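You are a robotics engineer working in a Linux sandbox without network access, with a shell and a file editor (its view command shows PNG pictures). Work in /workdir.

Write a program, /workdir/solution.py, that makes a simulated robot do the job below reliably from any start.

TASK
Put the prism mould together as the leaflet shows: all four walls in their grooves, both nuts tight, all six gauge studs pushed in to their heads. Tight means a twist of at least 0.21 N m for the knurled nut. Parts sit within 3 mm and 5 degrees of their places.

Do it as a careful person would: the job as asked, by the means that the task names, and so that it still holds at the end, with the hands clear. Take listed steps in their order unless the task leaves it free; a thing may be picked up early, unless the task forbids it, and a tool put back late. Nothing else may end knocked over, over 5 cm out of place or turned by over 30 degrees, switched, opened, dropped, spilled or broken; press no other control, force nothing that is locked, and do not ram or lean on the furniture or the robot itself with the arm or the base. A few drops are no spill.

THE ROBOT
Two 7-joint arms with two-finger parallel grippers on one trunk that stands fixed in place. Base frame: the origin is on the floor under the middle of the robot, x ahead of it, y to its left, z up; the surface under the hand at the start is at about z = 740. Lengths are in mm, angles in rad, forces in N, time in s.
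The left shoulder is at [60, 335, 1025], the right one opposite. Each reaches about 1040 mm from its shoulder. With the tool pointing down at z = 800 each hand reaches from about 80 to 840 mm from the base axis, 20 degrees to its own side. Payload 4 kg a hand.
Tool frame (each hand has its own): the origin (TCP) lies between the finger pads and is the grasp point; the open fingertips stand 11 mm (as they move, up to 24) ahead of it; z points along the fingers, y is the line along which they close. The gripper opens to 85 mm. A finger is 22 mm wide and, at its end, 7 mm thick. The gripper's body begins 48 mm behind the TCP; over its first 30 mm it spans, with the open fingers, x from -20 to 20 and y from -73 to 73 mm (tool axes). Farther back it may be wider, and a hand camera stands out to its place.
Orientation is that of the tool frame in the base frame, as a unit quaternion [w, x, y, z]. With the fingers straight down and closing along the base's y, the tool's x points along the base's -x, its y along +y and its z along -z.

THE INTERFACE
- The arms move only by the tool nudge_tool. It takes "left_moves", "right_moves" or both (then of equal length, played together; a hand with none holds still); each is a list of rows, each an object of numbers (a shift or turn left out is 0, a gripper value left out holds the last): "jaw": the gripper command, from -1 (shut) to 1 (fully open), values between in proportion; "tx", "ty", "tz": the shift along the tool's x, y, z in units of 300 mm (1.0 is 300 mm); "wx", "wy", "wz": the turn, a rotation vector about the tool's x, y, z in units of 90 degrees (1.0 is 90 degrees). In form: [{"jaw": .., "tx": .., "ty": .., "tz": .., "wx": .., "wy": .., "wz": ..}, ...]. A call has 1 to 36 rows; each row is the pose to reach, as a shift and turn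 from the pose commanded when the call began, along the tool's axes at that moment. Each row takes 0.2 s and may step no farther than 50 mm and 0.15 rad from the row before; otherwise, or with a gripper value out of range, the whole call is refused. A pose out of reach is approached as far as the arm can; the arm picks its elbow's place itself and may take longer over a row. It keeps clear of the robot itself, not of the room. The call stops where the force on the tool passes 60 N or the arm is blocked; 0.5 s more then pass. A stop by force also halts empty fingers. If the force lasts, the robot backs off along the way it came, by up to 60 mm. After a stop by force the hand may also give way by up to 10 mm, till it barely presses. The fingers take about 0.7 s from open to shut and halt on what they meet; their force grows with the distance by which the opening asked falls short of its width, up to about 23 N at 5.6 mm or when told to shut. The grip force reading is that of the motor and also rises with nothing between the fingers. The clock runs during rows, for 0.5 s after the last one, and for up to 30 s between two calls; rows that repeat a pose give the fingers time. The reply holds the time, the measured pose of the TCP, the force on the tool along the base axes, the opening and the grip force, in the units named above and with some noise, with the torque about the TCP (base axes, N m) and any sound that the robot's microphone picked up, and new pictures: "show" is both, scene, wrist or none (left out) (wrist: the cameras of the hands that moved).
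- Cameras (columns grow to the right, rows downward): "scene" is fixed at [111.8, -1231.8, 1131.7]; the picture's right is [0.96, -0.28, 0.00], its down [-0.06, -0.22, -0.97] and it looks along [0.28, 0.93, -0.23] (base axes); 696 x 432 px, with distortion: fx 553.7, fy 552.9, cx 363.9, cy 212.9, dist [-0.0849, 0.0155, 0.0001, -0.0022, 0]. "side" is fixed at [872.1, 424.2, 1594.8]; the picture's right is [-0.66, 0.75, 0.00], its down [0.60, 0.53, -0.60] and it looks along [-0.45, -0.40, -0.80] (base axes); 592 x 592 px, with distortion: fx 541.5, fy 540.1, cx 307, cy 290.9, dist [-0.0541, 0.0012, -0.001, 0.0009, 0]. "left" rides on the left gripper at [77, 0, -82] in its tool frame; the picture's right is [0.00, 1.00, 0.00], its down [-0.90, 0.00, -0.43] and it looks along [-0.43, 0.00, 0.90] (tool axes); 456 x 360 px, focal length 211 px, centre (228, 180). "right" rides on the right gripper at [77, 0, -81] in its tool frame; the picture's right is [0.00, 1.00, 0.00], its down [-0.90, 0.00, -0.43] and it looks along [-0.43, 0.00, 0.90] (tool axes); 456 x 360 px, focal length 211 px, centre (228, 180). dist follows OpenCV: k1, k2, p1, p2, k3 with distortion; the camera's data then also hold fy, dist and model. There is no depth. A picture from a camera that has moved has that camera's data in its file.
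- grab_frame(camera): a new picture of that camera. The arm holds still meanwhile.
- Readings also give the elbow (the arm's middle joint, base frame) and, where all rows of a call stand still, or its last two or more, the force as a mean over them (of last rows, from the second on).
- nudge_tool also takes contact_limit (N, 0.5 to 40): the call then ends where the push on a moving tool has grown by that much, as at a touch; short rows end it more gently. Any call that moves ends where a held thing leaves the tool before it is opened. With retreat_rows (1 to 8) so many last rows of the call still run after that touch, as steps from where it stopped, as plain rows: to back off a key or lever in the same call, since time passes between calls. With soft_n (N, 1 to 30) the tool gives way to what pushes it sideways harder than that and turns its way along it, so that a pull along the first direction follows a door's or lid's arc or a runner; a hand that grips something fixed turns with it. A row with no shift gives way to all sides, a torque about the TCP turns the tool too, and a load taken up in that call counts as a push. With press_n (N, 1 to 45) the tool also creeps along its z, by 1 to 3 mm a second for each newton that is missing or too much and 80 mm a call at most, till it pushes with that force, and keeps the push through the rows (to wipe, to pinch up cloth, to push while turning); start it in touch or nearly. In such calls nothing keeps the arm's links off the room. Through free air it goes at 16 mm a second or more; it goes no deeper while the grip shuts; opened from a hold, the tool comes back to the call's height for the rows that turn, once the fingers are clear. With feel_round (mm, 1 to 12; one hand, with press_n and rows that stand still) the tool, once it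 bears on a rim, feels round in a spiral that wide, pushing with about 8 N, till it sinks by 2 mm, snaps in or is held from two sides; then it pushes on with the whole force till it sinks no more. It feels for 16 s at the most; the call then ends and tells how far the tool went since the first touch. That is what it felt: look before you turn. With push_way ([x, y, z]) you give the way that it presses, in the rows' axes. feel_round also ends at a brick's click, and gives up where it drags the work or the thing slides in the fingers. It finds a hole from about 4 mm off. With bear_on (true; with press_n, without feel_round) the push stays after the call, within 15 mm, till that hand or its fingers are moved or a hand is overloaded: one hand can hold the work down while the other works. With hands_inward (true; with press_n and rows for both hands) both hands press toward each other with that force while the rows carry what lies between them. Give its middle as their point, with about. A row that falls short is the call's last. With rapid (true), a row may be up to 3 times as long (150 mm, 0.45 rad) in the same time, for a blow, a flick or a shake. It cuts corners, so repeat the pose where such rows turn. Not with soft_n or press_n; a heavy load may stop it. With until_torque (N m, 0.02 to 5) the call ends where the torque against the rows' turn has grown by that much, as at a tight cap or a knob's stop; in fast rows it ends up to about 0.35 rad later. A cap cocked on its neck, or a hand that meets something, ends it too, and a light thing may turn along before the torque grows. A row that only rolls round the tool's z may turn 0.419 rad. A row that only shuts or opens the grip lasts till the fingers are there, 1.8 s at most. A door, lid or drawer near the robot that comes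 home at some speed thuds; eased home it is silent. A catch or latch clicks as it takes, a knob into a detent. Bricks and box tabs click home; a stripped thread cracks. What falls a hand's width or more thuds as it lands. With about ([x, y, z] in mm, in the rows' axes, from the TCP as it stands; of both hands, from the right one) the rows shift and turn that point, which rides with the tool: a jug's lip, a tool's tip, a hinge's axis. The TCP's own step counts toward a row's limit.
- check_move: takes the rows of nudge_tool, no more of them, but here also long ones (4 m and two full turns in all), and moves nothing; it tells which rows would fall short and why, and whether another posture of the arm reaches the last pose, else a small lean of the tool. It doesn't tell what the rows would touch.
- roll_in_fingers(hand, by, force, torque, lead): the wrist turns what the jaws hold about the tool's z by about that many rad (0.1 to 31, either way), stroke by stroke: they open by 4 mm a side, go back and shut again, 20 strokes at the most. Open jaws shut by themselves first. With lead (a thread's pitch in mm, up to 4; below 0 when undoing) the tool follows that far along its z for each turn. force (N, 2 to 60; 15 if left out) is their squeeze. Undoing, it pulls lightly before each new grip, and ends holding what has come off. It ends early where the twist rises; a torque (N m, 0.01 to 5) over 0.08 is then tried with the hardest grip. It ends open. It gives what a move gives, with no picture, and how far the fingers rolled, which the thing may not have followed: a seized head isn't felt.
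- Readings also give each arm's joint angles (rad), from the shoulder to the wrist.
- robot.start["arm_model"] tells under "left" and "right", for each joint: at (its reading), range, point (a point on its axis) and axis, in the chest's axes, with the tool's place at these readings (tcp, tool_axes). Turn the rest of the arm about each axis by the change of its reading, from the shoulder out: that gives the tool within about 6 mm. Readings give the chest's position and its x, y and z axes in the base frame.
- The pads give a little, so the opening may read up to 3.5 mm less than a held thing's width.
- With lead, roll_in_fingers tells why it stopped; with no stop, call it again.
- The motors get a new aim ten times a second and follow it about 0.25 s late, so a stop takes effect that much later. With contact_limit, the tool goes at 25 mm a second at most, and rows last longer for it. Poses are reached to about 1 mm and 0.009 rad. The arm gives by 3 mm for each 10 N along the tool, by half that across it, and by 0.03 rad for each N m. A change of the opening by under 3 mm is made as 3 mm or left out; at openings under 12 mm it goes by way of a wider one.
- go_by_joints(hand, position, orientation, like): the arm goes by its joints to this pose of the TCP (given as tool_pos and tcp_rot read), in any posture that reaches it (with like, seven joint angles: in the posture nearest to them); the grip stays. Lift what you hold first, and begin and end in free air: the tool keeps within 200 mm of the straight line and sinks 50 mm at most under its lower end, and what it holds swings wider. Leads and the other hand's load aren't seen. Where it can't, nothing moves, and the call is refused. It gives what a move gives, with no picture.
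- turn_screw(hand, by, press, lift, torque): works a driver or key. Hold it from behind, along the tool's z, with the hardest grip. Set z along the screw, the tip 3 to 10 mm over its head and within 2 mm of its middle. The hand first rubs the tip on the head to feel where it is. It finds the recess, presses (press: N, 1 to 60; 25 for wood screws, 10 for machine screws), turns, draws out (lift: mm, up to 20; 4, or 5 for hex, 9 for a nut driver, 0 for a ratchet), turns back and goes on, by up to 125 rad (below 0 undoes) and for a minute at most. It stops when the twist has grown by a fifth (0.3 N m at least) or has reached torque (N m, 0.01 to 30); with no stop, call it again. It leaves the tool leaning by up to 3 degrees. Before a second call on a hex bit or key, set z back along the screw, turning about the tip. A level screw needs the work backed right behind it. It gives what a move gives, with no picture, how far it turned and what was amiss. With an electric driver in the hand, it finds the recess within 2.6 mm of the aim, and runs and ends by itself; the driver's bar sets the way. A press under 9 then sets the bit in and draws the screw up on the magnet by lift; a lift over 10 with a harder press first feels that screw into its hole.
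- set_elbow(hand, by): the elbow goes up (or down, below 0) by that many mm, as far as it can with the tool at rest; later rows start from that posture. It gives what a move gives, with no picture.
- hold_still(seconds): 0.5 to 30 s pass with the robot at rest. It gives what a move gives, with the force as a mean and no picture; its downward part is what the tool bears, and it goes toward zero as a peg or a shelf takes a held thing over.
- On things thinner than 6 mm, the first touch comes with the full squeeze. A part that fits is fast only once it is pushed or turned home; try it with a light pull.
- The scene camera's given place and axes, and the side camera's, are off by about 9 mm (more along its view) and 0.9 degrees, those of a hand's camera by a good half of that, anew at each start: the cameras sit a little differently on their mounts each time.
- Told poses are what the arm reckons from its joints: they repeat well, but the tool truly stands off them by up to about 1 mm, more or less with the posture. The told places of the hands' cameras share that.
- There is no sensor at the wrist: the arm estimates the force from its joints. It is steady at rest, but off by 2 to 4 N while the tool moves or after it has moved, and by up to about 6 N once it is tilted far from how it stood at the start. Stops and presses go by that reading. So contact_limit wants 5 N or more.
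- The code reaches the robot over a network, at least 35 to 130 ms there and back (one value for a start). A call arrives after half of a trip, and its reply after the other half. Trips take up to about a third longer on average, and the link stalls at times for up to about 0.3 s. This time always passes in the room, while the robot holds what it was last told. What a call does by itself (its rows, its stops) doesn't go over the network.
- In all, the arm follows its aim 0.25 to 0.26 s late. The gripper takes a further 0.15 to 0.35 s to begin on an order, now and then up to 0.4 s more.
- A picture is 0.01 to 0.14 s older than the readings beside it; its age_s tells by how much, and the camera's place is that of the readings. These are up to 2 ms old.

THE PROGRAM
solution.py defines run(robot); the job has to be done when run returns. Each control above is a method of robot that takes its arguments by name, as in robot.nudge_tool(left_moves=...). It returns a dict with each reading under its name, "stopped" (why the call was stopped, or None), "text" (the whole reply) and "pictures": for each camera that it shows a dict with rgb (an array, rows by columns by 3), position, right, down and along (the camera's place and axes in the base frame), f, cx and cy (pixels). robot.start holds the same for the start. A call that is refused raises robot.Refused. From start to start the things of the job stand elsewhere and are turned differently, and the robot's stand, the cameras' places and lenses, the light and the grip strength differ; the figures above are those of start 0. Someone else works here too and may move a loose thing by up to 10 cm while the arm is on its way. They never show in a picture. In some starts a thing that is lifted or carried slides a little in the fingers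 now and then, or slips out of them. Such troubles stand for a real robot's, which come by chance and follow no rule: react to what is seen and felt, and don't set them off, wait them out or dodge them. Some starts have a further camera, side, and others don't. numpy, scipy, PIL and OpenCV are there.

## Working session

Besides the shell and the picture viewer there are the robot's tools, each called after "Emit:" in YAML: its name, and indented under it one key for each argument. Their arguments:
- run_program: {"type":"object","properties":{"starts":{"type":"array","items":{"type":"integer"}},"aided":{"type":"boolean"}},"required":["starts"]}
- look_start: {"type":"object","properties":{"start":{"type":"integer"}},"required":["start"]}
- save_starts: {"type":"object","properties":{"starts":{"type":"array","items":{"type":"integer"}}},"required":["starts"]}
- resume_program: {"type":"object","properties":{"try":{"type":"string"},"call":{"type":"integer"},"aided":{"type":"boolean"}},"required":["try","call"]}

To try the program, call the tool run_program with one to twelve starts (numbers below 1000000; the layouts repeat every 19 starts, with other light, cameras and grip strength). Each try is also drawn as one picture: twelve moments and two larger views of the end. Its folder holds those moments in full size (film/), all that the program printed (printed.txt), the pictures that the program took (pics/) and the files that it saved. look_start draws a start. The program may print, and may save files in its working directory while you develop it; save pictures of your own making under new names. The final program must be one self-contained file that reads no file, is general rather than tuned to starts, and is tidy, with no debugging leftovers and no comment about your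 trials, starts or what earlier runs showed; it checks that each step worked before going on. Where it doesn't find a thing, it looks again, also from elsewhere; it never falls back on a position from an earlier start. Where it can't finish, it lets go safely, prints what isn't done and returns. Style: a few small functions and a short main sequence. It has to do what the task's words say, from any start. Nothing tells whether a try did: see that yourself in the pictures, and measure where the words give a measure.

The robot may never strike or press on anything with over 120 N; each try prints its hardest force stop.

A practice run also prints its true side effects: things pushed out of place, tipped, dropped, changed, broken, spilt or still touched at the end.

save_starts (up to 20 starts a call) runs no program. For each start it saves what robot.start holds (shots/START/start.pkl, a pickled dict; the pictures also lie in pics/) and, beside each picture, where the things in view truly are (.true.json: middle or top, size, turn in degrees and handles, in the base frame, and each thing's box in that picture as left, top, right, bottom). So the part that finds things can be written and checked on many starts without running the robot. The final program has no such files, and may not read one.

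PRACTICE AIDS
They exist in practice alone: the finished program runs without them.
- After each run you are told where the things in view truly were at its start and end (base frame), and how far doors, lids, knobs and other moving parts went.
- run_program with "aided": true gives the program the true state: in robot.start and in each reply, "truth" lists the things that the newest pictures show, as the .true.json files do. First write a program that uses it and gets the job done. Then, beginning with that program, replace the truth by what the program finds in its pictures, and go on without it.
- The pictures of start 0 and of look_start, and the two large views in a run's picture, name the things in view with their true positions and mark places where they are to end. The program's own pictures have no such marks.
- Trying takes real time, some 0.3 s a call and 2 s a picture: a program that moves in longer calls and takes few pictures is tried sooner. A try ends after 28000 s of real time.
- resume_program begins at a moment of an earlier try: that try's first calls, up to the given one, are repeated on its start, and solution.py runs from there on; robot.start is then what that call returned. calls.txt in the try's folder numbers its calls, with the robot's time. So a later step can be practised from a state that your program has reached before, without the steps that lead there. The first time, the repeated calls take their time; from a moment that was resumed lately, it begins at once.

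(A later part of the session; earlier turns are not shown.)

```bash
cd /workdir && cat build.sh && wc -l src/*.py dev/*.py && cat src/a_frames.py src/b_shapes.py
```

```text
#!/bin/bash
cd /workdir; cat src/[a-z]_*.py > solution.py
for f in "$@"; do printf '\n\n' >> solution.py; cat dev/$f.py >> solution.py; done
python3 -m py_compile solution.py
    77 src/a_frames.py
   169 src/b_shapes.py
   305 src/c_vision.py
   153 src/d_hand.py
   189 src/e_bench.py
   198 src/f_handle.py
   168 src/g_assemble.py
  1259 dev/_lib.py
    21 dev/c1.py
    13 dev/c2.py
    24 dev/c3.py
    28 dev/c4.py
    16 dev/d1.py
    13 dev/d2.py
    15 dev/d3.py
    14 dev/e1.py
     9 dev/e2.py
    18 dev/g1.py
    21 dev/g2.py
    24 dev/g3.py
   117 dev/geo.py
    23 dev/l1.py
    10 dev/l2.py
    36 dev/lib0.py
    35 dev/log.py
    16 dev/m.py
    49 dev/off.py
    21 dev/p1.py
    19 dev/pl.py
    33 dev/rd.py
    38 dev/res.py
     9 dev/sheet.py
    11 dev/show.py
    18 dev/t_all.py
    16 dev/t_arm.py
    35 dev/t_first.py
    35 dev/t_probe.py
    35 dev/t_survey.py
    19 dev/t_wall.py
     8 dev/truth.py
  3317 total
"""Assembles the prism mould in the leaflet's order: end plates, nuts, walls, gauge studs.

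Every part is found in the hand cameras' pictures by fitting its edges. Poses are 4x4
matrices in mm. Long parts lie along their own x axis and are gripped across their y axis.
"""
import itertools
from functools import cached_property, lru_cache

import cv2
import numpy as np
from numpy.linalg import inv, norm
from scipy.ndimage import gaussian_filter1d
from scipy.spatial.transform import Rotation

TABLE = 740.0
DEG = np.pi / 180


class Trouble(Exception):
    """A step did not work out."""


# ---------------------------------------------------------------- frames

def frame(rotation=np.eye(3), position=(0, 0, 0)):
    pose = np.eye(4)
    pose[:3, :3], pose[:3, 3] = rotation, position
    return pose


def shift(x=0.0, y=0.0, z=0.0):
    return frame(position=(x, y, z))


def turn(axis, degrees):
    c, s = np.cos(degrees * DEG), np.sin(degrees * DEG)
    i, j = {"x": (1, 2), "y": (2, 0), "z": (0, 1)}[axis]
    pose = np.eye(4)
    pose[i, i], pose[i, j], pose[j, i], pose[j, j] = c, -s, s, c
    return pose


def twist(v):
    """The pose given by a shift (mm) and a rotation vector (rad)."""
    return frame(Rotation.from_rotvec(v[3:]).as_matrix(), v[:3])


def twist_of(pose):
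    return np.r_[pose[:3, 3], Rotation.from_matrix(pose[:3, :3]).as_rotvec()]


def apart(a, b):
    """Distance (mm) and angle (degrees) between two poses."""
    v = twist_of(inv(a) @ b)
    return norm(v[:3]), norm(v[3:]) / DEG


def apply(pose, points):
    return np.asarray(points, float) @ pose[:3, :3].T + pose[:3, 3]


def unit(v):
    return v / (norm(v, axis=-1, keepdims=True) + 1e-12)


def dot(a, b):
    return (a * b).sum(-1)


def spread(mm, degrees):
    """Standard deviations of a pose along and about its own axes."""
    return np.r_[np.array(mm, float), np.array(degrees, float) * DEG] + 1e-6


DOWN = turn("y", 180)


# ---------------------------------------------------------------- shapes

def circle(radius, corners=24):
    angles = np.arange(corners) * 2 * np.pi / corners
    return radius * np.c_[np.cos(angles), np.sin(angles)]


def rectangle(x, y):
    return np.array([(-x, -y), (x, -y), (x, y), (-x, y)], float)


def edge(a, b, face1, face2, inner, spacing):
    """Samples of an edge: point, direction, the two faces' normals, weight off the outline."""
    count = max(1 if norm(b - a) < 9 else 6, int(norm(b - a) / spacing))
    return [np.r_[a + (b - a) * (k + 0.5) / count, unit(b - a), face1, face2, inner]
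            for k in range(count)]


def prism(outline, low, high, axis=2, inner=1.0, ends=(0, 1), spacing=3.0):
    """Edge samples of a counter-clockwise outline drawn out along an axis."""
    def lift(uv, w):
        return np.roll(np.r_[uv, w], axis + 1)

    along = unit(np.roll(outline, -1, 0) - outline)
    out = np.c_[along[:, 1], -along[:, 0]]
    samples = []
    for i, a in enumerate(outline):
        b = outline[(i + 1) % len(outline)]
        for end in ends:
            w = (low, high)[end]
            samples += edge(lift(a, w), lift(b, w), lift(out[i], 0), lift((0, 0), 2 * end - 1),
                            inner, spacing)
        if out[i - 1] @ along[i] < 0:
            sharp = out[i - 1] @ out[i] < 0.9
            samples += edge(lift(a, low), lift(a, high), lift(out[i - 1], 0), lift(out[i], 0),
                            inner * sharp, spacing)
    return samples


def hole(centre, normal, radius):
    normal = np.array(normal, float)
    u, v = np.roll(abs(normal), 1), np.roll(abs(normal), 2)
    return [np.r_[centre + radius * (c * u + s * v), c * v - s * u, normal, normal, 1.0]
            for c, s in circle(1, 10)]


class Shape:
    """A kind of thing: edge samples for seeing it, boxes for its bulk, and its colour."""

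    def __init__(self, name, colour, samples, boxes, bevel=0.0):
        self.name, self.colour, self.bevel = name, colour, bevel
        self.samples = np.array(samples)
        self.boxes = np.array(boxes, float)
        low, high = self.boxes[0]
        grid = np.array(list(itertools.product(np.linspace(0.08, 0.92, 7), (0.3, 0.7), (0.3, 0.7))))
        self.inside = low + grid * (high - low)
        self.top = np.c_[self.inside[::2, :2], np.full(len(grid) // 2, high[2])]


GROOVES = (-75, -25, 25, 75)
GAUGE_HOLES = (-50, 0, 50)
BASE_THICKNESS = 14.0


def base_shape():
    samples = prism(rectangle(110, 105), -BASE_THICKNESS, 0, inner=0, spacing=4)
    boxes = [((-110, -105, -BASE_THICKNESS), (110, 105, 0))]
    for x, y in itertools.product((-92, 92), (-88, 88)):
        height = 55 if x * y < 0 else 20
        boxes.append(((x - 3, y - 3, 0), (x + 3, y + 3, height)))
    return Shape("base", "dark", samples, boxes, bevel=1.8)


def plate_shape():
    notches = [(x + dx, y) for x in GROOVES[::-1]
               for dx, y in ((5.4, 8), (5.4, 3.7), (-5.4, 3.7), (-5.4, 8))]
    outline = np.array([(-102, -8), (102, -8), (102, 8)] + notches + [(-102, 8)])
    samples = prism(outline, -20, 20)
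    for sign in (-1, 1):
        for x in (-92, 92):
            samples += hole((x, 0, 20 * sign), (0, 0, sign), 3.3)
        for x in GAUGE_HOLES:
            samples += hole((x, 8 * sign, 0), (0, sign, 0), 3.2)
    cuts = [-102] + [x + dx for x in GROOVES for dx in (-5.4, 5.4)] + [102]
    lands = [((a, 0, -20), (b, 8, 20)) for a, b in zip(cuts[::2], cuts[1::2])]
    return Shape("end plate", "blue", samples, [((-102, -8, -20), (102, 3.7, 20))] + lands, bevel=0.4)


def leaflet_shape():
    up = np.array([0, 0, 1.0])
    rules = [((x, -141, 0), (x, 115, 0)) for x in (-101, 0, 101)] + [((-202, y, 0), (202, y, 0)) for y in (-13, 115)]
    printed = [sample for a, b in np.array(rules, float) for sample in edge(a, b, up, up, 1.0, 10)]
    return Shape("leaflet", "paper", prism(rectangle(210, 148.5), -2, 0, ends=(1,), spacing=10) + printed,
                 [((-210, -148.5, -2), (210, 148.5, 0))])


BASE = base_shape()
PLATE = plate_shape()
WALL = Shape("wall", "steel", prism(rectangle(84, 5), -20, 20), [((-84, -5, -20), (84, 5, 20))], bevel=0.4)
STUD = Shape("gauge stud", "brass",
             prism(circle(8.08, 6), -10, 10, axis=0, spacing=2)
             + prism(circle(3, 16), 10, 33, axis=0, ends=(), spacing=2),
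             [((-10, -6, -6), (10, 6, 6)), ((10, -2, -2), (35, 2, 2))])
NUT = Shape("nut", "brass", prism(circle(13.8, 32), -5, 5) + hole((0, 0, 5), (0, 0, 1), 3.2),
            [((-9.7, -9.7, -5), (9.7, 9.7, 5)), ((-13, -4.5, -5), (13, 4.5, 5)),
             ((-4.5, -13, -5), (4.5, 13, 5)), ((-6, -6, -9.7), (6, 6, -5))])
LEAFLET = leaflet_shape()


class Thing:
    def __init__(self, shape, pose):
        self.shape, self.pose = shape, pose
        self.placed = False

    @property
    def at(self):
        return self.pose[:3, 3]

    def distance(self, points):
        """How far each point is from the thing's bulk; below zero inside it."""
        local = apply(inv(self.pose), points)[:, None]
        out = np.maximum(self.shape.boxes[:, 0] - local, local - self.shape.boxes[:, 1])
        return (norm(np.maximum(out, 0), axis=2) + np.minimum(out.max(2), 0)).min(1)

    def hides(self, points, eye, margin):
        """Which points the thing, grown by the margin, covers as seen from the eye."""
        local = apply(inv(self.pose), points)[:, None]
        ray = apply(inv(self.pose), eye) - local + 1e-9
        a = (self.shape.boxes[:, 0] - margin - local) / ray
        b = (self.shape.boxes[:, 1] + margin - local) / ray
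        enter, leave = np.minimum(a, b).max(2), np.maximum(a, b).min(2)
        return ((enter < leave) & (leave > 0) & (enter < 1)).any(1)


def fingertip(opening):
    """How far the fingertips stand ahead of the TCP."""
    return np.sqrt(57.15 ** 2 - (opening / 2 - 5) ** 2) - 32.5


def hand_pieces(opening):
    """The hand as tapered blocks, each between two levels of (x range, y range, z); fingers first."""
    tip, h = fingertip(opening), opening / 2
    finger = [(11, h, h + 7, tip), (11, h, h + 8, tip - 6), (11, h, h + 14, tip - 8), (11, h, h + 14, tip - 37)]
    inner_link = [(19.5, h, h + 12, tip - 40), (19.5, 5, 22, -70)]
    outer_link = [(9, h, h + 14, tip - 35), (10, h + 5, h + 33, tip - 50), (9, 15, 73, -62), (9, 15, 68, -90)]
    pieces = [[((-x, x), (side * a, side * b), z) for x, a, b, z in pair]
              for side in (-1, 1) for link in (finger, inner_link, outer_link) for pair in zip(link, link[1:])]
    pieces.append([((-20, 20), (-20, 20), -52), ((-20, 20), (-42, 42), -85)])
    for xs, y, near, far in (((-57, 40), 38, -85, -125), ((60, 100), 16, -82, -120),
                             ((-40, 80), 50, -130, -180), ((-48, 48), 48, -180, -340)):
        pieces.append([(xs, (-y, y), near), (xs, (-y, y), far)])
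    return [np.array([[[(x, y, z) for y in ys] for x in xs] for xs, ys, z in piece]) for piece in pieces]


def block_points(corners, spacing):
    """Points spread through a block given by its 2 x 2 x 2 corners."""
    for axis in range(3):
        a, b = np.take(corners, 0, axis), np.take(corners, 1, axis)
        steps = np.linspace(0, 1, 2 + int(norm(b - a, axis=-1).max() / spacing))
        corners = np.stack([a + (b - a) * s for s in steps], axis)
    return corners.reshape(-1, 3)


@lru_cache
def hand_points(opening):
    return np.vstack([block_points(piece, 7 if piece[..., 2].min() > -45 else 28)
                      for piece in hand_pieces(opening)])
```

```bash
cd /workdir && cat src/c_vision.py src/d_hand.py
```

```text
# ---------------------------------------------------------------- seeing

CAMERA_MOUNT = shift(76.8, 0, -81.5) @ turn("y", -25.47) @ turn("z", 90)
ORIENTATIONS, RIVAL_EDGES = 12, 3


class View:
    """One picture of a hand's camera."""

    def __init__(self, hand, picture):
        self.hand, self.focal = hand, picture["f"]
        self.centre = np.array([picture["cx"], picture["cy"]]) - 0.5
        axes = Rotation.from_matrix(np.c_[picture["right"], picture["down"], picture["along"]])
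        self.tool = frame(axes.as_matrix(), picture["position"]) @ inv(CAMERA_MOUNT)
        self.rgb = np.asarray(picture["rgb"], np.float32)
        self.free = self.beside_hand(hand.opening)

    @property
    def camera(self):
        return self.tool @ self.hand.mount

    def pixels(self, seen):
        """Pixels of points given in the camera's frame."""
        return seen[..., :2] / np.maximum(seen[..., 2:], 5) * self.focal + self.centre

    def project(self, points):
        return self.pixels(apply(inv(self.camera), points))

    def ground(self, pixels, height):
        """Where the pixels' rays meet a level plane; far away if they do not."""
        flat = (np.asarray(pixels, float) - self.centre) / self.focal
        rays = np.c_[flat, np.ones(len(flat))] @ self.camera[:3, :3].T
        return self.camera[:3, 3] + rays * (height - self.camera[2, 3]) / np.minimum(rays[:, 2:], -0.02)

    def index(self, pixels):
        """Row and column of pixels; those outside the picture fall on its border, which is not free."""
        whole = np.clip(np.rint(pixels), 0, np.array(self.rgb.shape[1::-1]) - 1).astype(int)
        return whole[..., 1], whole[..., 0]

    def beside_hand(self, opening):
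        covered = np.zeros(self.rgb.shape[:2], np.uint8)
        for piece in hand_pieces(opening + 1)[:-4]:
            corners = self.pixels(apply(inv(self.hand.mount), piece.reshape(-1, 3)))
            cv2.fillConvexPoly(covered, cv2.convexHull(np.rint(corners).astype(np.int32)), 1)
        covered[[0, -1]] = covered[:, [0, -1]] = 1
        return cv2.dilate(covered, np.ones((7, 7) if self.hand.calibrated else (17, 17))) == 0

    def cover(self, thing):
        """Leave out the part of the picture that a thing takes up."""
        covered = np.zeros(self.free.shape, np.uint8)
        for box in thing.shape.boxes:
            corners = self.project(apply(thing.pose, list(itertools.product(*(box + [[-2], [2]]).T))))
            cv2.fillConvexPoly(covered, cv2.convexHull(np.rint(corners).astype(np.int32)), 1)
        self.free = self.free & (cv2.dilate(covered, np.ones((5, 5))) == 0)

    @cached_property
    def table_colours(self):
        grid = np.mgrid[380:740:10, -600:600:10, TABLE:TABLE + 1].reshape(3, -1).T
        where = self.index(self.project(grid))
        colours = self.rgb[where][self.free[where]]
        return 1 + (colours if len(colours) > 100 else self.rgb[self.free])

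    @cached_property
    def balanced(self):
        """The picture scaled so that the table top is 1 in each colour."""
        first = self.hand.first_view.table_colours
        tint = np.median(first / first.mean(1, keepdims=True), 0)
        return (self.rgb + 1) / np.float32(tint * np.percentile(self.table_colours.mean(1), 75))

    @cached_property
    def channels(self):
        """Lightness and stretched colour differences, which tell steel from a shadow."""
        return self.balanced @ np.float32([(100, 500, -100), (100, 0, 200), (100, -500, -100)])

    @cached_property
    def colours(self):
        rgb = cv2.GaussianBlur(self.balanced, (0, 0), 0.8)
        warmth, light = np.log(rgb[..., 0] / rgb[..., 2]), rgb.mean(2)
        return {"blue": warmth < -0.2, "brass": warmth > 0.35, "steel": (warmth > 0.03) & (warmth < 0.27),
                "dark": (abs(warmth - 0.05) < 0.2) & (light < 0.68), "paper": (warmth > 0.03) & (light > 0.6),
                "table": (abs(warmth) < 0.05) & (light > 0.65)}

    @cached_property
    def edges(self):
        """For each direction of an edge's normal, how clearly such an edge runs near each pixel."""
        smooth = cv2.GaussianBlur(self.channels, (0, 0), 0.9)
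        dy, dx = np.gradient(smooth, axis=(0, 1))
        xx, xy, yy = dot(dx, dx), dot(dx, dy), dot(dy, dy)
        angles = np.arange(ORIENTATIONS) * np.pi / ORIENTATIONS
        slopes = [np.sqrt(abs(c * c * xx + 2 * c * s * xy + s * s * yy))
                  for c, s in zip(np.cos(angles).tolist(), np.sin(angles).tolist())]
        maps = []
        for k, slope in enumerate(slopes):
            ridge = slope - np.maximum(1.3 * slopes[k - ORIENTATIONS // 2], cv2.GaussianBlur(slope, (0, 0), 2.5))
            maps.append(cv2.dilate(np.clip(ridge / 4 * 255, 0, 255).astype(np.uint8), np.ones((2, 2))))
        return np.array(maps)

    @cached_property
    def segments(self):
        images = self.channels[..., 0] * 0.7, cv2.GaussianBlur(self.channels[..., 1], (0, 0), 0.8) + 128
        found = [cv2.createLineSegmentDetector(quant=1.2).detect(np.uint8(image.clip(0, 255)))[0] for image in images]
        lines = np.vstack([np.zeros((0, 2, 2))] + [part.reshape(-1, 2, 2) for part in found if part is not None])
        return lines[self.free[self.index(lines.mean(1))] & (norm(lines[:, 0] - lines[:, 1], axis=1) > 14)]

    def find_edges(self, pixels, normals, reach):
        """How far along each normal the clearest few edges of the picture lie, and how strong they are."""
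        steps = np.arange(-reach - 2, reach + 2.1, 0.25)
        lines = pixels[:, None] + steps[:, None] * normals[:, None]
        along = normals[:, None, ::-1] * (-1, 1)
        profile = sum(cv2.remap(self.channels, (lines + k * along).astype(np.float32), None, cv2.INTER_CUBIC,
                                borderMode=cv2.BORDER_REPLICATE) for k in (-1, 0, 1))
        slope = norm(gaussian_filter1d(profile, 2.4, axis=1, order=1), axis=2) * 4 / 3
        before, peak, after = slope[:, :-2], slope[:, 1:-1], slope[:, 2:]
        strength = peak * (peak > before) * (peak >= after)
        offset = steps[1:-1] + 0.125 * (before - after) / np.minimum(before - 2 * peak + after, -1e-6)
        best = np.arange(len(pixels))[:, None], np.argsort(-strength, axis=1)[:, :RIVAL_EDGES]
        return offset[best].clip(-99, 99), strength[best]


def visible_edges(thing, view, others):
    """The thing's edge samples that the view shows: points, outward normals in the picture,
    weights, and whether they lie on the outline."""
    samples, eye = thing.shape.samples, view.camera[:3, 3]
    point, along, face1, face2 = (samples[:, k:k + 3] for k in (0, 3, 6, 9))
    ray = unit(apply(inv(thing.pose), eye) - point)
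    outline = (dot(ray, face1) > 0) != (dot(ray, face2) > 0)
    weight = np.where(outline, 1, 0.7 * samples[:, 12] * (dot(ray, face1) > 0))
    out = unit(np.cross(along, ray))
    out *= np.where(dot(out, face1 + face2) < 0, -1, 1)[:, None]
    point = point - out * (thing.shape.bevel * outline * np.maximum(dot(out, face1 + face2) - 1, 0))[:, None]
    points = apply(thing.pose, point)
    pixels = view.project(points)
    tangent = unit(view.project(apply(thing.pose, point + 0.1 * along)) - pixels)
    normals = tangent[:, ::-1] * (-1, 1)
    normals *= np.sign(dot(normals, view.project(apply(thing.pose, point + 0.1 * out)) - pixels))[:, None]
    keep = (weight > 0) & view.free[view.index(pixels)] & (abs(dot(along, ray)) < 0.97)
    keep[keep] = ~thing.hides(points[keep], eye, -0.25 - thing.shape.bevel)
    for other in others:
        if other is not thing:
            keep[keep] = ~other.hides(points[keep], eye, 0.0)
    points, pixels, normals, weight, outline = (a[keep] for a in (points, pixels, normals, weight, outline))
    gaps = pixels[:, None] - pixels
    across, sideways = abs(dot(gaps, normals[:, None])), norm(gaps, axis=2)
    crowded = ((across > 0.5) & (across < 3) & (sideways < 3 * across) & (abs(normals @ normals.T) > 0.95)).any(1)
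    return points, normals, weight * np.where(crowded, 0.3 * outline, 1), outline


def measure_edges(things, view, others, reach):
    """For the things' edge samples in a view: how far off the picture's edges lie, how clear they are,
    the samples' weights, points and normals, and whether they lie on the outline."""
    points, normals, weight, outline = map(np.concatenate, zip(
        *(visible_edges(thing, view, [*things, *others]) for thing in things)))
    offset = strength = np.zeros((0, RIVAL_EDGES))
    if len(points):
        offset, strength = view.find_edges(view.project(points), normals, reach)
    return offset, np.clip((strength - 3) / 9, 0, 1) * np.sqrt((strength + 1) / (strength[:, :1] + 1)), \
        weight, points, normals, outline


def edge_slopes(body, view, points, normals, outline):
    """How the edges move in the picture with the body's pose, the camera's mount and the glow round outlines."""
    to_camera, local = inv(view.camera) @ body, apply(inv(body), points)
    seen = apply(to_camera, local)
    slope = np.c_[normals, -dot(normals, seen[:, :2]) / seen[:, 2]] * view.focal / seen[:, 2:]
    turned = slope @ to_camera[:3, :3]
    return np.c_[turned, np.cross(local, turned), -slope, -np.cross(seen, slope), outline]


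def best_step(slopes, offset, clarity, weight, state, reach):
    """The step that brings most samples onto edges, tried from several beginnings, and the share found.
    Steps and state are in units of the expected spread."""
    unity = np.eye(len(state))
    scatter = np.linalg.cholesky(inv(unity + slopes.T @ slopes / (len(slopes) + 1) * (3 / reach) ** 2))
    steps = np.random.default_rng(0).normal(size=(int(6 * reach) if reach > 2 else 1, len(state))) @ scatter.T
    steps[0] = 0
    for width in np.geomspace(0.6 + 0.3 * reach, 0.4 + 0.08 * reach, 7):
        error = offset - (steps @ slopes.T)[..., None]
        nearness = 1 / (1 + (error / width) ** 2)
        merit = clarity * nearness
        trust = weight[:, None] * merit * nearness * (merit == merit.max(2, keepdims=True)) / 0.7 ** 2
        steps += np.linalg.solve((slopes.T * trust.sum(2)[:, None]) @ slopes + unity,
                                 (dot(trust, error) @ slopes - state - steps)[..., None])[..., 0]
    best = np.argmax(merit.max(2) @ weight - dot(state + steps, state + steps))
    found = (np.minimum(2 * clarity, 1) * (abs(error[best]) < 0.9)).max(1)
    return steps[best], found @ weight / (weight.sum() + 8)


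def fit(things, views, sigma, about=None, others=(), reaches=(4, 2, 1.3), mount_sigma=None):
    """Move the things, as one body, till their edges fall on those in the pictures.

    sigma says how far they may be off along and about the axes of the frame `about`. With
    mount_sigma the camera's mount is fitted too. Returns the share of the edges that were found.
    """
    hand = views[0].hand
    about = upright(things[0].pose) if about is None else about
    local, mount = [inv(about) @ thing.pose for thing in things], hand.mount
    prior = np.r_[sigma, np.zeros(6) if mount_sigma is None else mount_sigma, 0.25]
    state, body = np.zeros(13), about
    for reach in reaches:
        measured = [measure_edges(things, view, others, reach) for view in views]
        slopes = np.vstack([edge_slopes(body, view, *m[3:]) for view, m in zip(views, measured)]) * prior
        offset, clarity, weight = (np.concatenate([m[k] for m in measured]) for k in range(3))
        step, share = best_step(slopes, offset - slopes[:, 12:] * state[12], clarity, weight, state, reach)
        state += step
        body, hand.mount = about @ twist(state[:6] * prior[:6]), mount @ twist(state[6:12] * prior[6:12])
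        for thing, pose in zip(things, local):
            thing.pose = body @ pose
    return share


def upright(pose):
    """The level frame at a pose, with its x axis turned as that of the pose."""
    return shift(*pose[:3, 3]) @ turn("z", np.arctan2(pose[1, 0], pose[0, 0]) / DEG)


def likeness(shape, poses, views, count=130):
    """For each pose, how well the pictures show the shape's edges and colour there (0 to 1)."""
    samples = shape.samples[np.random.default_rng(0).permutation(len(shape.samples))[:count]].astype(np.float32)
    point, along, face1, face2 = (samples[:, k:k + 3] for k in (0, 3, 6, 9))
    sums = np.zeros((4, len(poses)))
    for view, first in itertools.product(views, range(0, len(poses), 1000)):
        relative = (inv(view.camera) @ poses[first:first + 1000]).astype(np.float32)
        rotation, origin = relative[:, :3, :3].transpose(0, 2, 1), relative[:, None, :3, 3]
        eye = -(rotation @ relative[:, :3, 3:])[..., 0]
        front1, front2 = eye @ face1.T > dot(point, face1), eye @ face2.T > dot(point, face2)
        seen, tangent = point @ rotation + origin, along @ rotation
        tangent = tangent[..., :2] * seen[..., 2:] - seen[..., :2] * tangent[..., 2:]
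        direction = np.rint(np.arctan2(tangent[..., 0], -tangent[..., 1]) / np.pi * ORIENTATIONS).astype(int)
        where = view.index(view.pixels(seen))
        weight = np.where(front1 != front2, 1, 0.5 * samples[:, 12] * front1) * view.free[where]
        inside = view.index(view.pixels(shape.top @ rotation + origin))
        nearness = (300 / np.maximum(origin[:, 0, 2], 200)) ** 2
        sums[:, first:first + 1000] += nearness * np.array([
            dot(weight, view.edges[(direction % ORIENTATIONS, *where)]) / 255, weight.sum(1),
            (view.colours[shape.colour][inside] & view.free[inside]).sum(1), view.free[inside].sum(1)])
    return sums[0] / (sums[1] + 0.03 * count) * np.minimum(1, 1.5 * sums[2] / (sums[3] + 0.5))


def level_poses(positions, yaws):
    poses = np.tile(np.eye(4), (len(yaws), 1, 1))
    poses[:, :2, 3] = positions[:, :2]
    poses[:, 0, 0] = poses[:, 1, 1] = np.cos(yaws)
    poses[:, 1, 0], poses[:, 0, 1] = np.sin(yaws), -np.sin(yaws)
    return poses


def on_table(points):
    return (points[..., 0] > 230) & (points[..., 0] < 1000) & (abs(points[..., 1]) < 750)


def guesses_from_lines(shape, rest, view):
    """Poses of a long thing in which one of its long edges lies on a line of the picture."""
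    low, high = shape.boxes[:, 0].min(0), shape.boxes[0, 1]
    if shape is PLATE:
        high = -low
    positions, yaws = [], []
    for _, y, z in apply(rest, [(0, y, z) for y in (low[1], high[1]) for z in (low[2], high[2])]):
        for a, b in view.ground(view.segments.reshape(-1, 2), z).reshape(-1, 2, 3):
            length = norm(b - a)
            if 0.5 * high[0] < length < 2.2 * high[0] and on_table(a) and on_table(b):
                play = max(high[0] - length / 2, 0) + 3
                for d in (unit(b - a), unit(a - b)):
                    for slide in np.linspace(-play, play, 2 + int(play / 2.5)):
                        positions.append((a + b) / 2 + slide * d - y * np.array([-d[1], d[0], 0]))
                        yaws.append(np.arctan2(d[1], d[0]))
    return level_poses(np.reshape(positions, (-1, 3)), yaws) @ rest


def guesses_from_blobs(shape, rest, view):
    """Poses of a small thing at each patch of its colour."""
    _, _, stats, centres = cv2.connectedComponentsWithStats(np.uint8(view.colours[shape.colour] & view.free))
    places = view.ground(centres, rest[2, 3])
    area = stats[:, cv2.CC_STAT_AREA] * (norm(places - view.camera[:3, 3], axis=1) / view.focal) ** 2
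    places = places[(area > 120) & (area < 2500) & on_table(places)]
    yaws = np.arange(0, 360, 360 if shape is NUT and rest[2, 2] ** 2 > 0.5 else 10) * DEG
    return level_poses(np.repeat(places, len(yaws), 0), np.tile(yaws, len(places))) @ rest


def find(shape, rests, views, count, others=(), least=0.4):
    """Up to `count` things of this shape, lying in one of the given ways, the clearest first."""
    guess = guesses_from_blobs if shape.colour == "brass" else guesses_from_lines
    poses = []
    for view in views:
        guesses = np.concatenate([guess(shape, rest, view) for rest in rests])
        poses.append(guesses[np.argsort(-likeness(shape, guesses, [view], 60))[:400]])
    poses = np.concatenate(poses)
    scores, rivals = likeness(shape, poses, views), []
    while len(rivals) < 3 * count + 3 and len(poses) and scores.max() > 0.4 * least:
        thing = Thing(shape, poses[scores.argmax()])
        offsets = inv(thing.pose) @ poses
        alike = (norm(offsets[:, :3, 3] / (3, 1, 1), axis=1) < 5) & (offsets[:, 0, 0] > 0.9)
        if shape is WALL or shape is BASE:
            alike = norm(offsets[:, :3, 3] / (3, 1, 1), axis=1) < 5
        poses, scores = poses[~alike], scores[~alike]
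        share = fit([thing], views, spread((5, 4, 0.2), (0, 0, 6)), others=others, reaches=(3, 2, 1.3))
        rivals.append((np.sqrt(share * likeness(shape, thing.pose[None], views, 600)[0]), thing))
    found = []
    for score, thing in sorted(rivals, key=lambda rival: -rival[0]):
        body = apply(thing.pose, shape.inside)
        thing.score = score
        if score > least and all(other.distance(body).min() > 0 for other in [*found, *others]):
            found.append(thing)
    return found[:count]


# ---------------------------------------------------------------- arms

UPPER_ARM, FOREARM, WRIST_TO_TCP, LONGEST_SPAN = 420.8, 314.3, 309.5, 728.0
FULL_OPENING = 85.0


def split_turn(pose):
    """A tool's orientation as a yaw (degrees) and a lean from straight down (rotation vector)."""
    axis = np.cross((0, 0, -1), pose[:3, 2])
    lean = unit(axis) * np.arccos(np.clip(-pose[2, 2], -1, 1))
    upright = Rotation.from_rotvec(-lean).as_matrix() @ pose[:3, :3]
    return np.arctan2(-upright[1, 0], -upright[0, 0]) / DEG, lean


def tool_pose(position, yaw, lean=(0, 0, 0)):
    return twist(np.r_[position, lean]) @ turn("z", yaw) @ DOWN


def between(a, b, mm=40.0, radians=0.13, windings=0, ease=False):
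    """Poses from a to b in a straight line, in steps no longer than those given."""
    (yaw_a, lean_a), (yaw_b, lean_b) = split_turn(a), split_turn(b)
    swing = (yaw_b - yaw_a + 180) % 360 - 180 + 360 * windings
    count = max(norm(b[:3, 3] - a[:3, 3]) / mm, (abs(swing) * DEG + norm(lean_b - lean_a)) / radians)
    steps = np.ones(max(1, int(np.ceil(count))))
    if ease and len(steps) > 1:
        steps = np.r_[0.4, steps, 0.4]
    return [tool_pose(a[:3, 3] + s * (b[:3, 3] - a[:3, 3]), yaw_a + s * swing, lean_a + s * (lean_b - lean_a))
            for s in np.cumsum(steps) / steps.sum()]


class Hand:
    """One arm with its gripper and camera."""

    def __init__(self, robot, side):
        self.robot, self.side = robot, side
        self.sign = 1 if side == "left" else -1
        self.shoulder = np.add(robot.start["chest position"], robot.start["arm_model"][side]["point"][1])
        self.reply = robot.start
        self.mount, self.calibrated = CAMERA_MOUNT, False
        self.offsets = []
        self.held = self.grip = None
        self.first_view = self.view()
        self.aim = self.pose

    def read(self, name):
        return np.array(self.reply[f"{self.side}_{name}"])

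    def told_pose(self):
        w, x, y, z = self.read("tcp_rot")
        return frame(Rotation.from_quat([x, y, z, w]).as_matrix(), self.read("tool_pos"))

    @property
    def pose(self):
        """The tool's pose, made to agree with the told places of its camera."""
        told, offset = self.told_pose(), np.mean(self.offsets[-12:], 0)
        return frame(twist(offset)[:3, :3] @ told[:3, :3], told[:3, 3] + offset[:3])

    @property
    def opening(self):
        return float(self.read("grip_width"))

    @property
    def force(self):
        return self.read("ft_force")

    def view(self):
        view, told = View(self, self.reply["pictures"][self.side]), self.told_pose()
        self.offsets.append(twist_of(frame(view.tool[:3, :3] @ told[:3, :3].T, view.tool[:3, 3] - told[:3, 3])))
        return view

    def nudge(self, steps, opening=None, **options):
        """Play poses given relative to the tool; tells whether they ran without a stop."""
        rows = []
        for step in steps:
            v = twist_of(step) / np.repeat([300, np.pi / 2], 3)
            rows.append(dict(zip(("tx", "ty", "tz", "wx", "wy", "wz"), v.tolist())))
            if opening is not None:
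                rows[-1]["jaw"] = float(np.clip(2 * opening / FULL_OPENING - 1, -1, 1))
        self.reply = self.robot.nudge_tool(**{f"{self.side}_moves": rows}, **options)
        self.track(self.aim @ steps[-1])
        return not self.reply["stopped"]

    def track(self, aim):
        """Keep a smoothed estimate of the commanded pose, which the arm follows in coarse steps."""
        distance, angle = apart(aim, self.pose)
        if distance > 3 or angle > 1.2 or self.reply["stopped"]:
            self.aim = self.pose
        else:
            self.aim = aim @ twist(twist_of(inv(aim) @ self.pose) * np.repeat([0.4, 0.2], 3))

    def look(self):
        self.reply = self.robot.nudge_tool(**{f"{self.side}_moves": [{"tx": 0.0}]}, show="wrist")
        return self.view()

    def set_opening(self, opening):
        self.nudge([np.eye(4)] * 2, opening)

    def follow(self, path, opening=None, **options):
        """Go through poses given in the base frame; tells whether the last one was reached."""
        for chunk in np.array_split(path, -(-len(path) // 36)):
            if not self.nudge(inv(self.aim) @ chunk, opening, **options):
                return False
            distance, angle = apart(self.pose, chunk[-1])
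            if distance > 6 or angle > 3:
                return False
        return True

    def move(self, target, mm=40.0, radians=0.13, **options):
        return self.follow(between(self.aim, target, mm, radians, ease=True), **options)

    def within_reach(self, pose):
        """The pose, leaned away from the shoulder as far as it takes to reach it."""
        outward = np.cross((0, 0, -1), unit(np.r_[(pose[:3, 3] - self.shoulder)[:2], 0]))
        for lean in range(45):
            leaned = frame(twist(np.r_[0, 0, 0, outward * lean * DEG])[:3, :3] @ pose[:3, :3], pose[:3, 3])
            if self.posture(leaned)[0] < LONGEST_SPAN:
                break
        return leaned

    def posture(self, pose):
        """With the elbow up: the shoulder's distance to the wrist, the wrist's bend and its spin."""
        axis = pose[:3, 2]
        span = pose[:3, 3] - WRIST_TO_TCP * axis - self.shoulder
        length = norm(span)
        along = span / length
        up = unit(np.array([0, 0, 1.0]) - along * along[2])
        cosine = np.clip((length ** 2 + FOREARM ** 2 - UPPER_ARM ** 2) / (2 * length * FOREARM), -1, 1)
        forearm = along * cosine - up * np.sqrt(1 - cosine ** 2)
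        spin = np.arctan2(forearm @ pose[:3, 1], forearm @ pose[:3, 0])
        return length, np.arccos(forearm @ axis), -spin

    def strain(self, pose):
        """How awkward a pose is for the arm: 0 is easy, infinite is out of reach."""
        length, bend, spin = self.posture(pose)
        if not 270 < length < LONGEST_SPAN or not 0.25 < bend < 1.95 or abs(spin) > 2.88:
            return np.inf
        return max(0, length - 690) / 12 + max(0, abs(spin) - 2.5) * 4 + max(0, bend - 1.8) * 10

    def sweep(self, corners):
        """A path through the poses that turns the way round which the last joint allows."""
        spin = self.sign * self.read("joint angles")[6]
        path, here = [], self.aim
        for corner in corners:
            options = []
            for windings in (0, -1, 1):
                leg = between(here, corner, windings=windings, ease=True)
                spins = np.unwrap([spin] + [self.posture(pose)[2] for pose in [here] + leg])
                options.append((abs(spins[-1]), spins[-1], leg))
            _, spin, leg = min(options, key=lambda option: option[0])
            path, here = path + leg, corner
        return path
```

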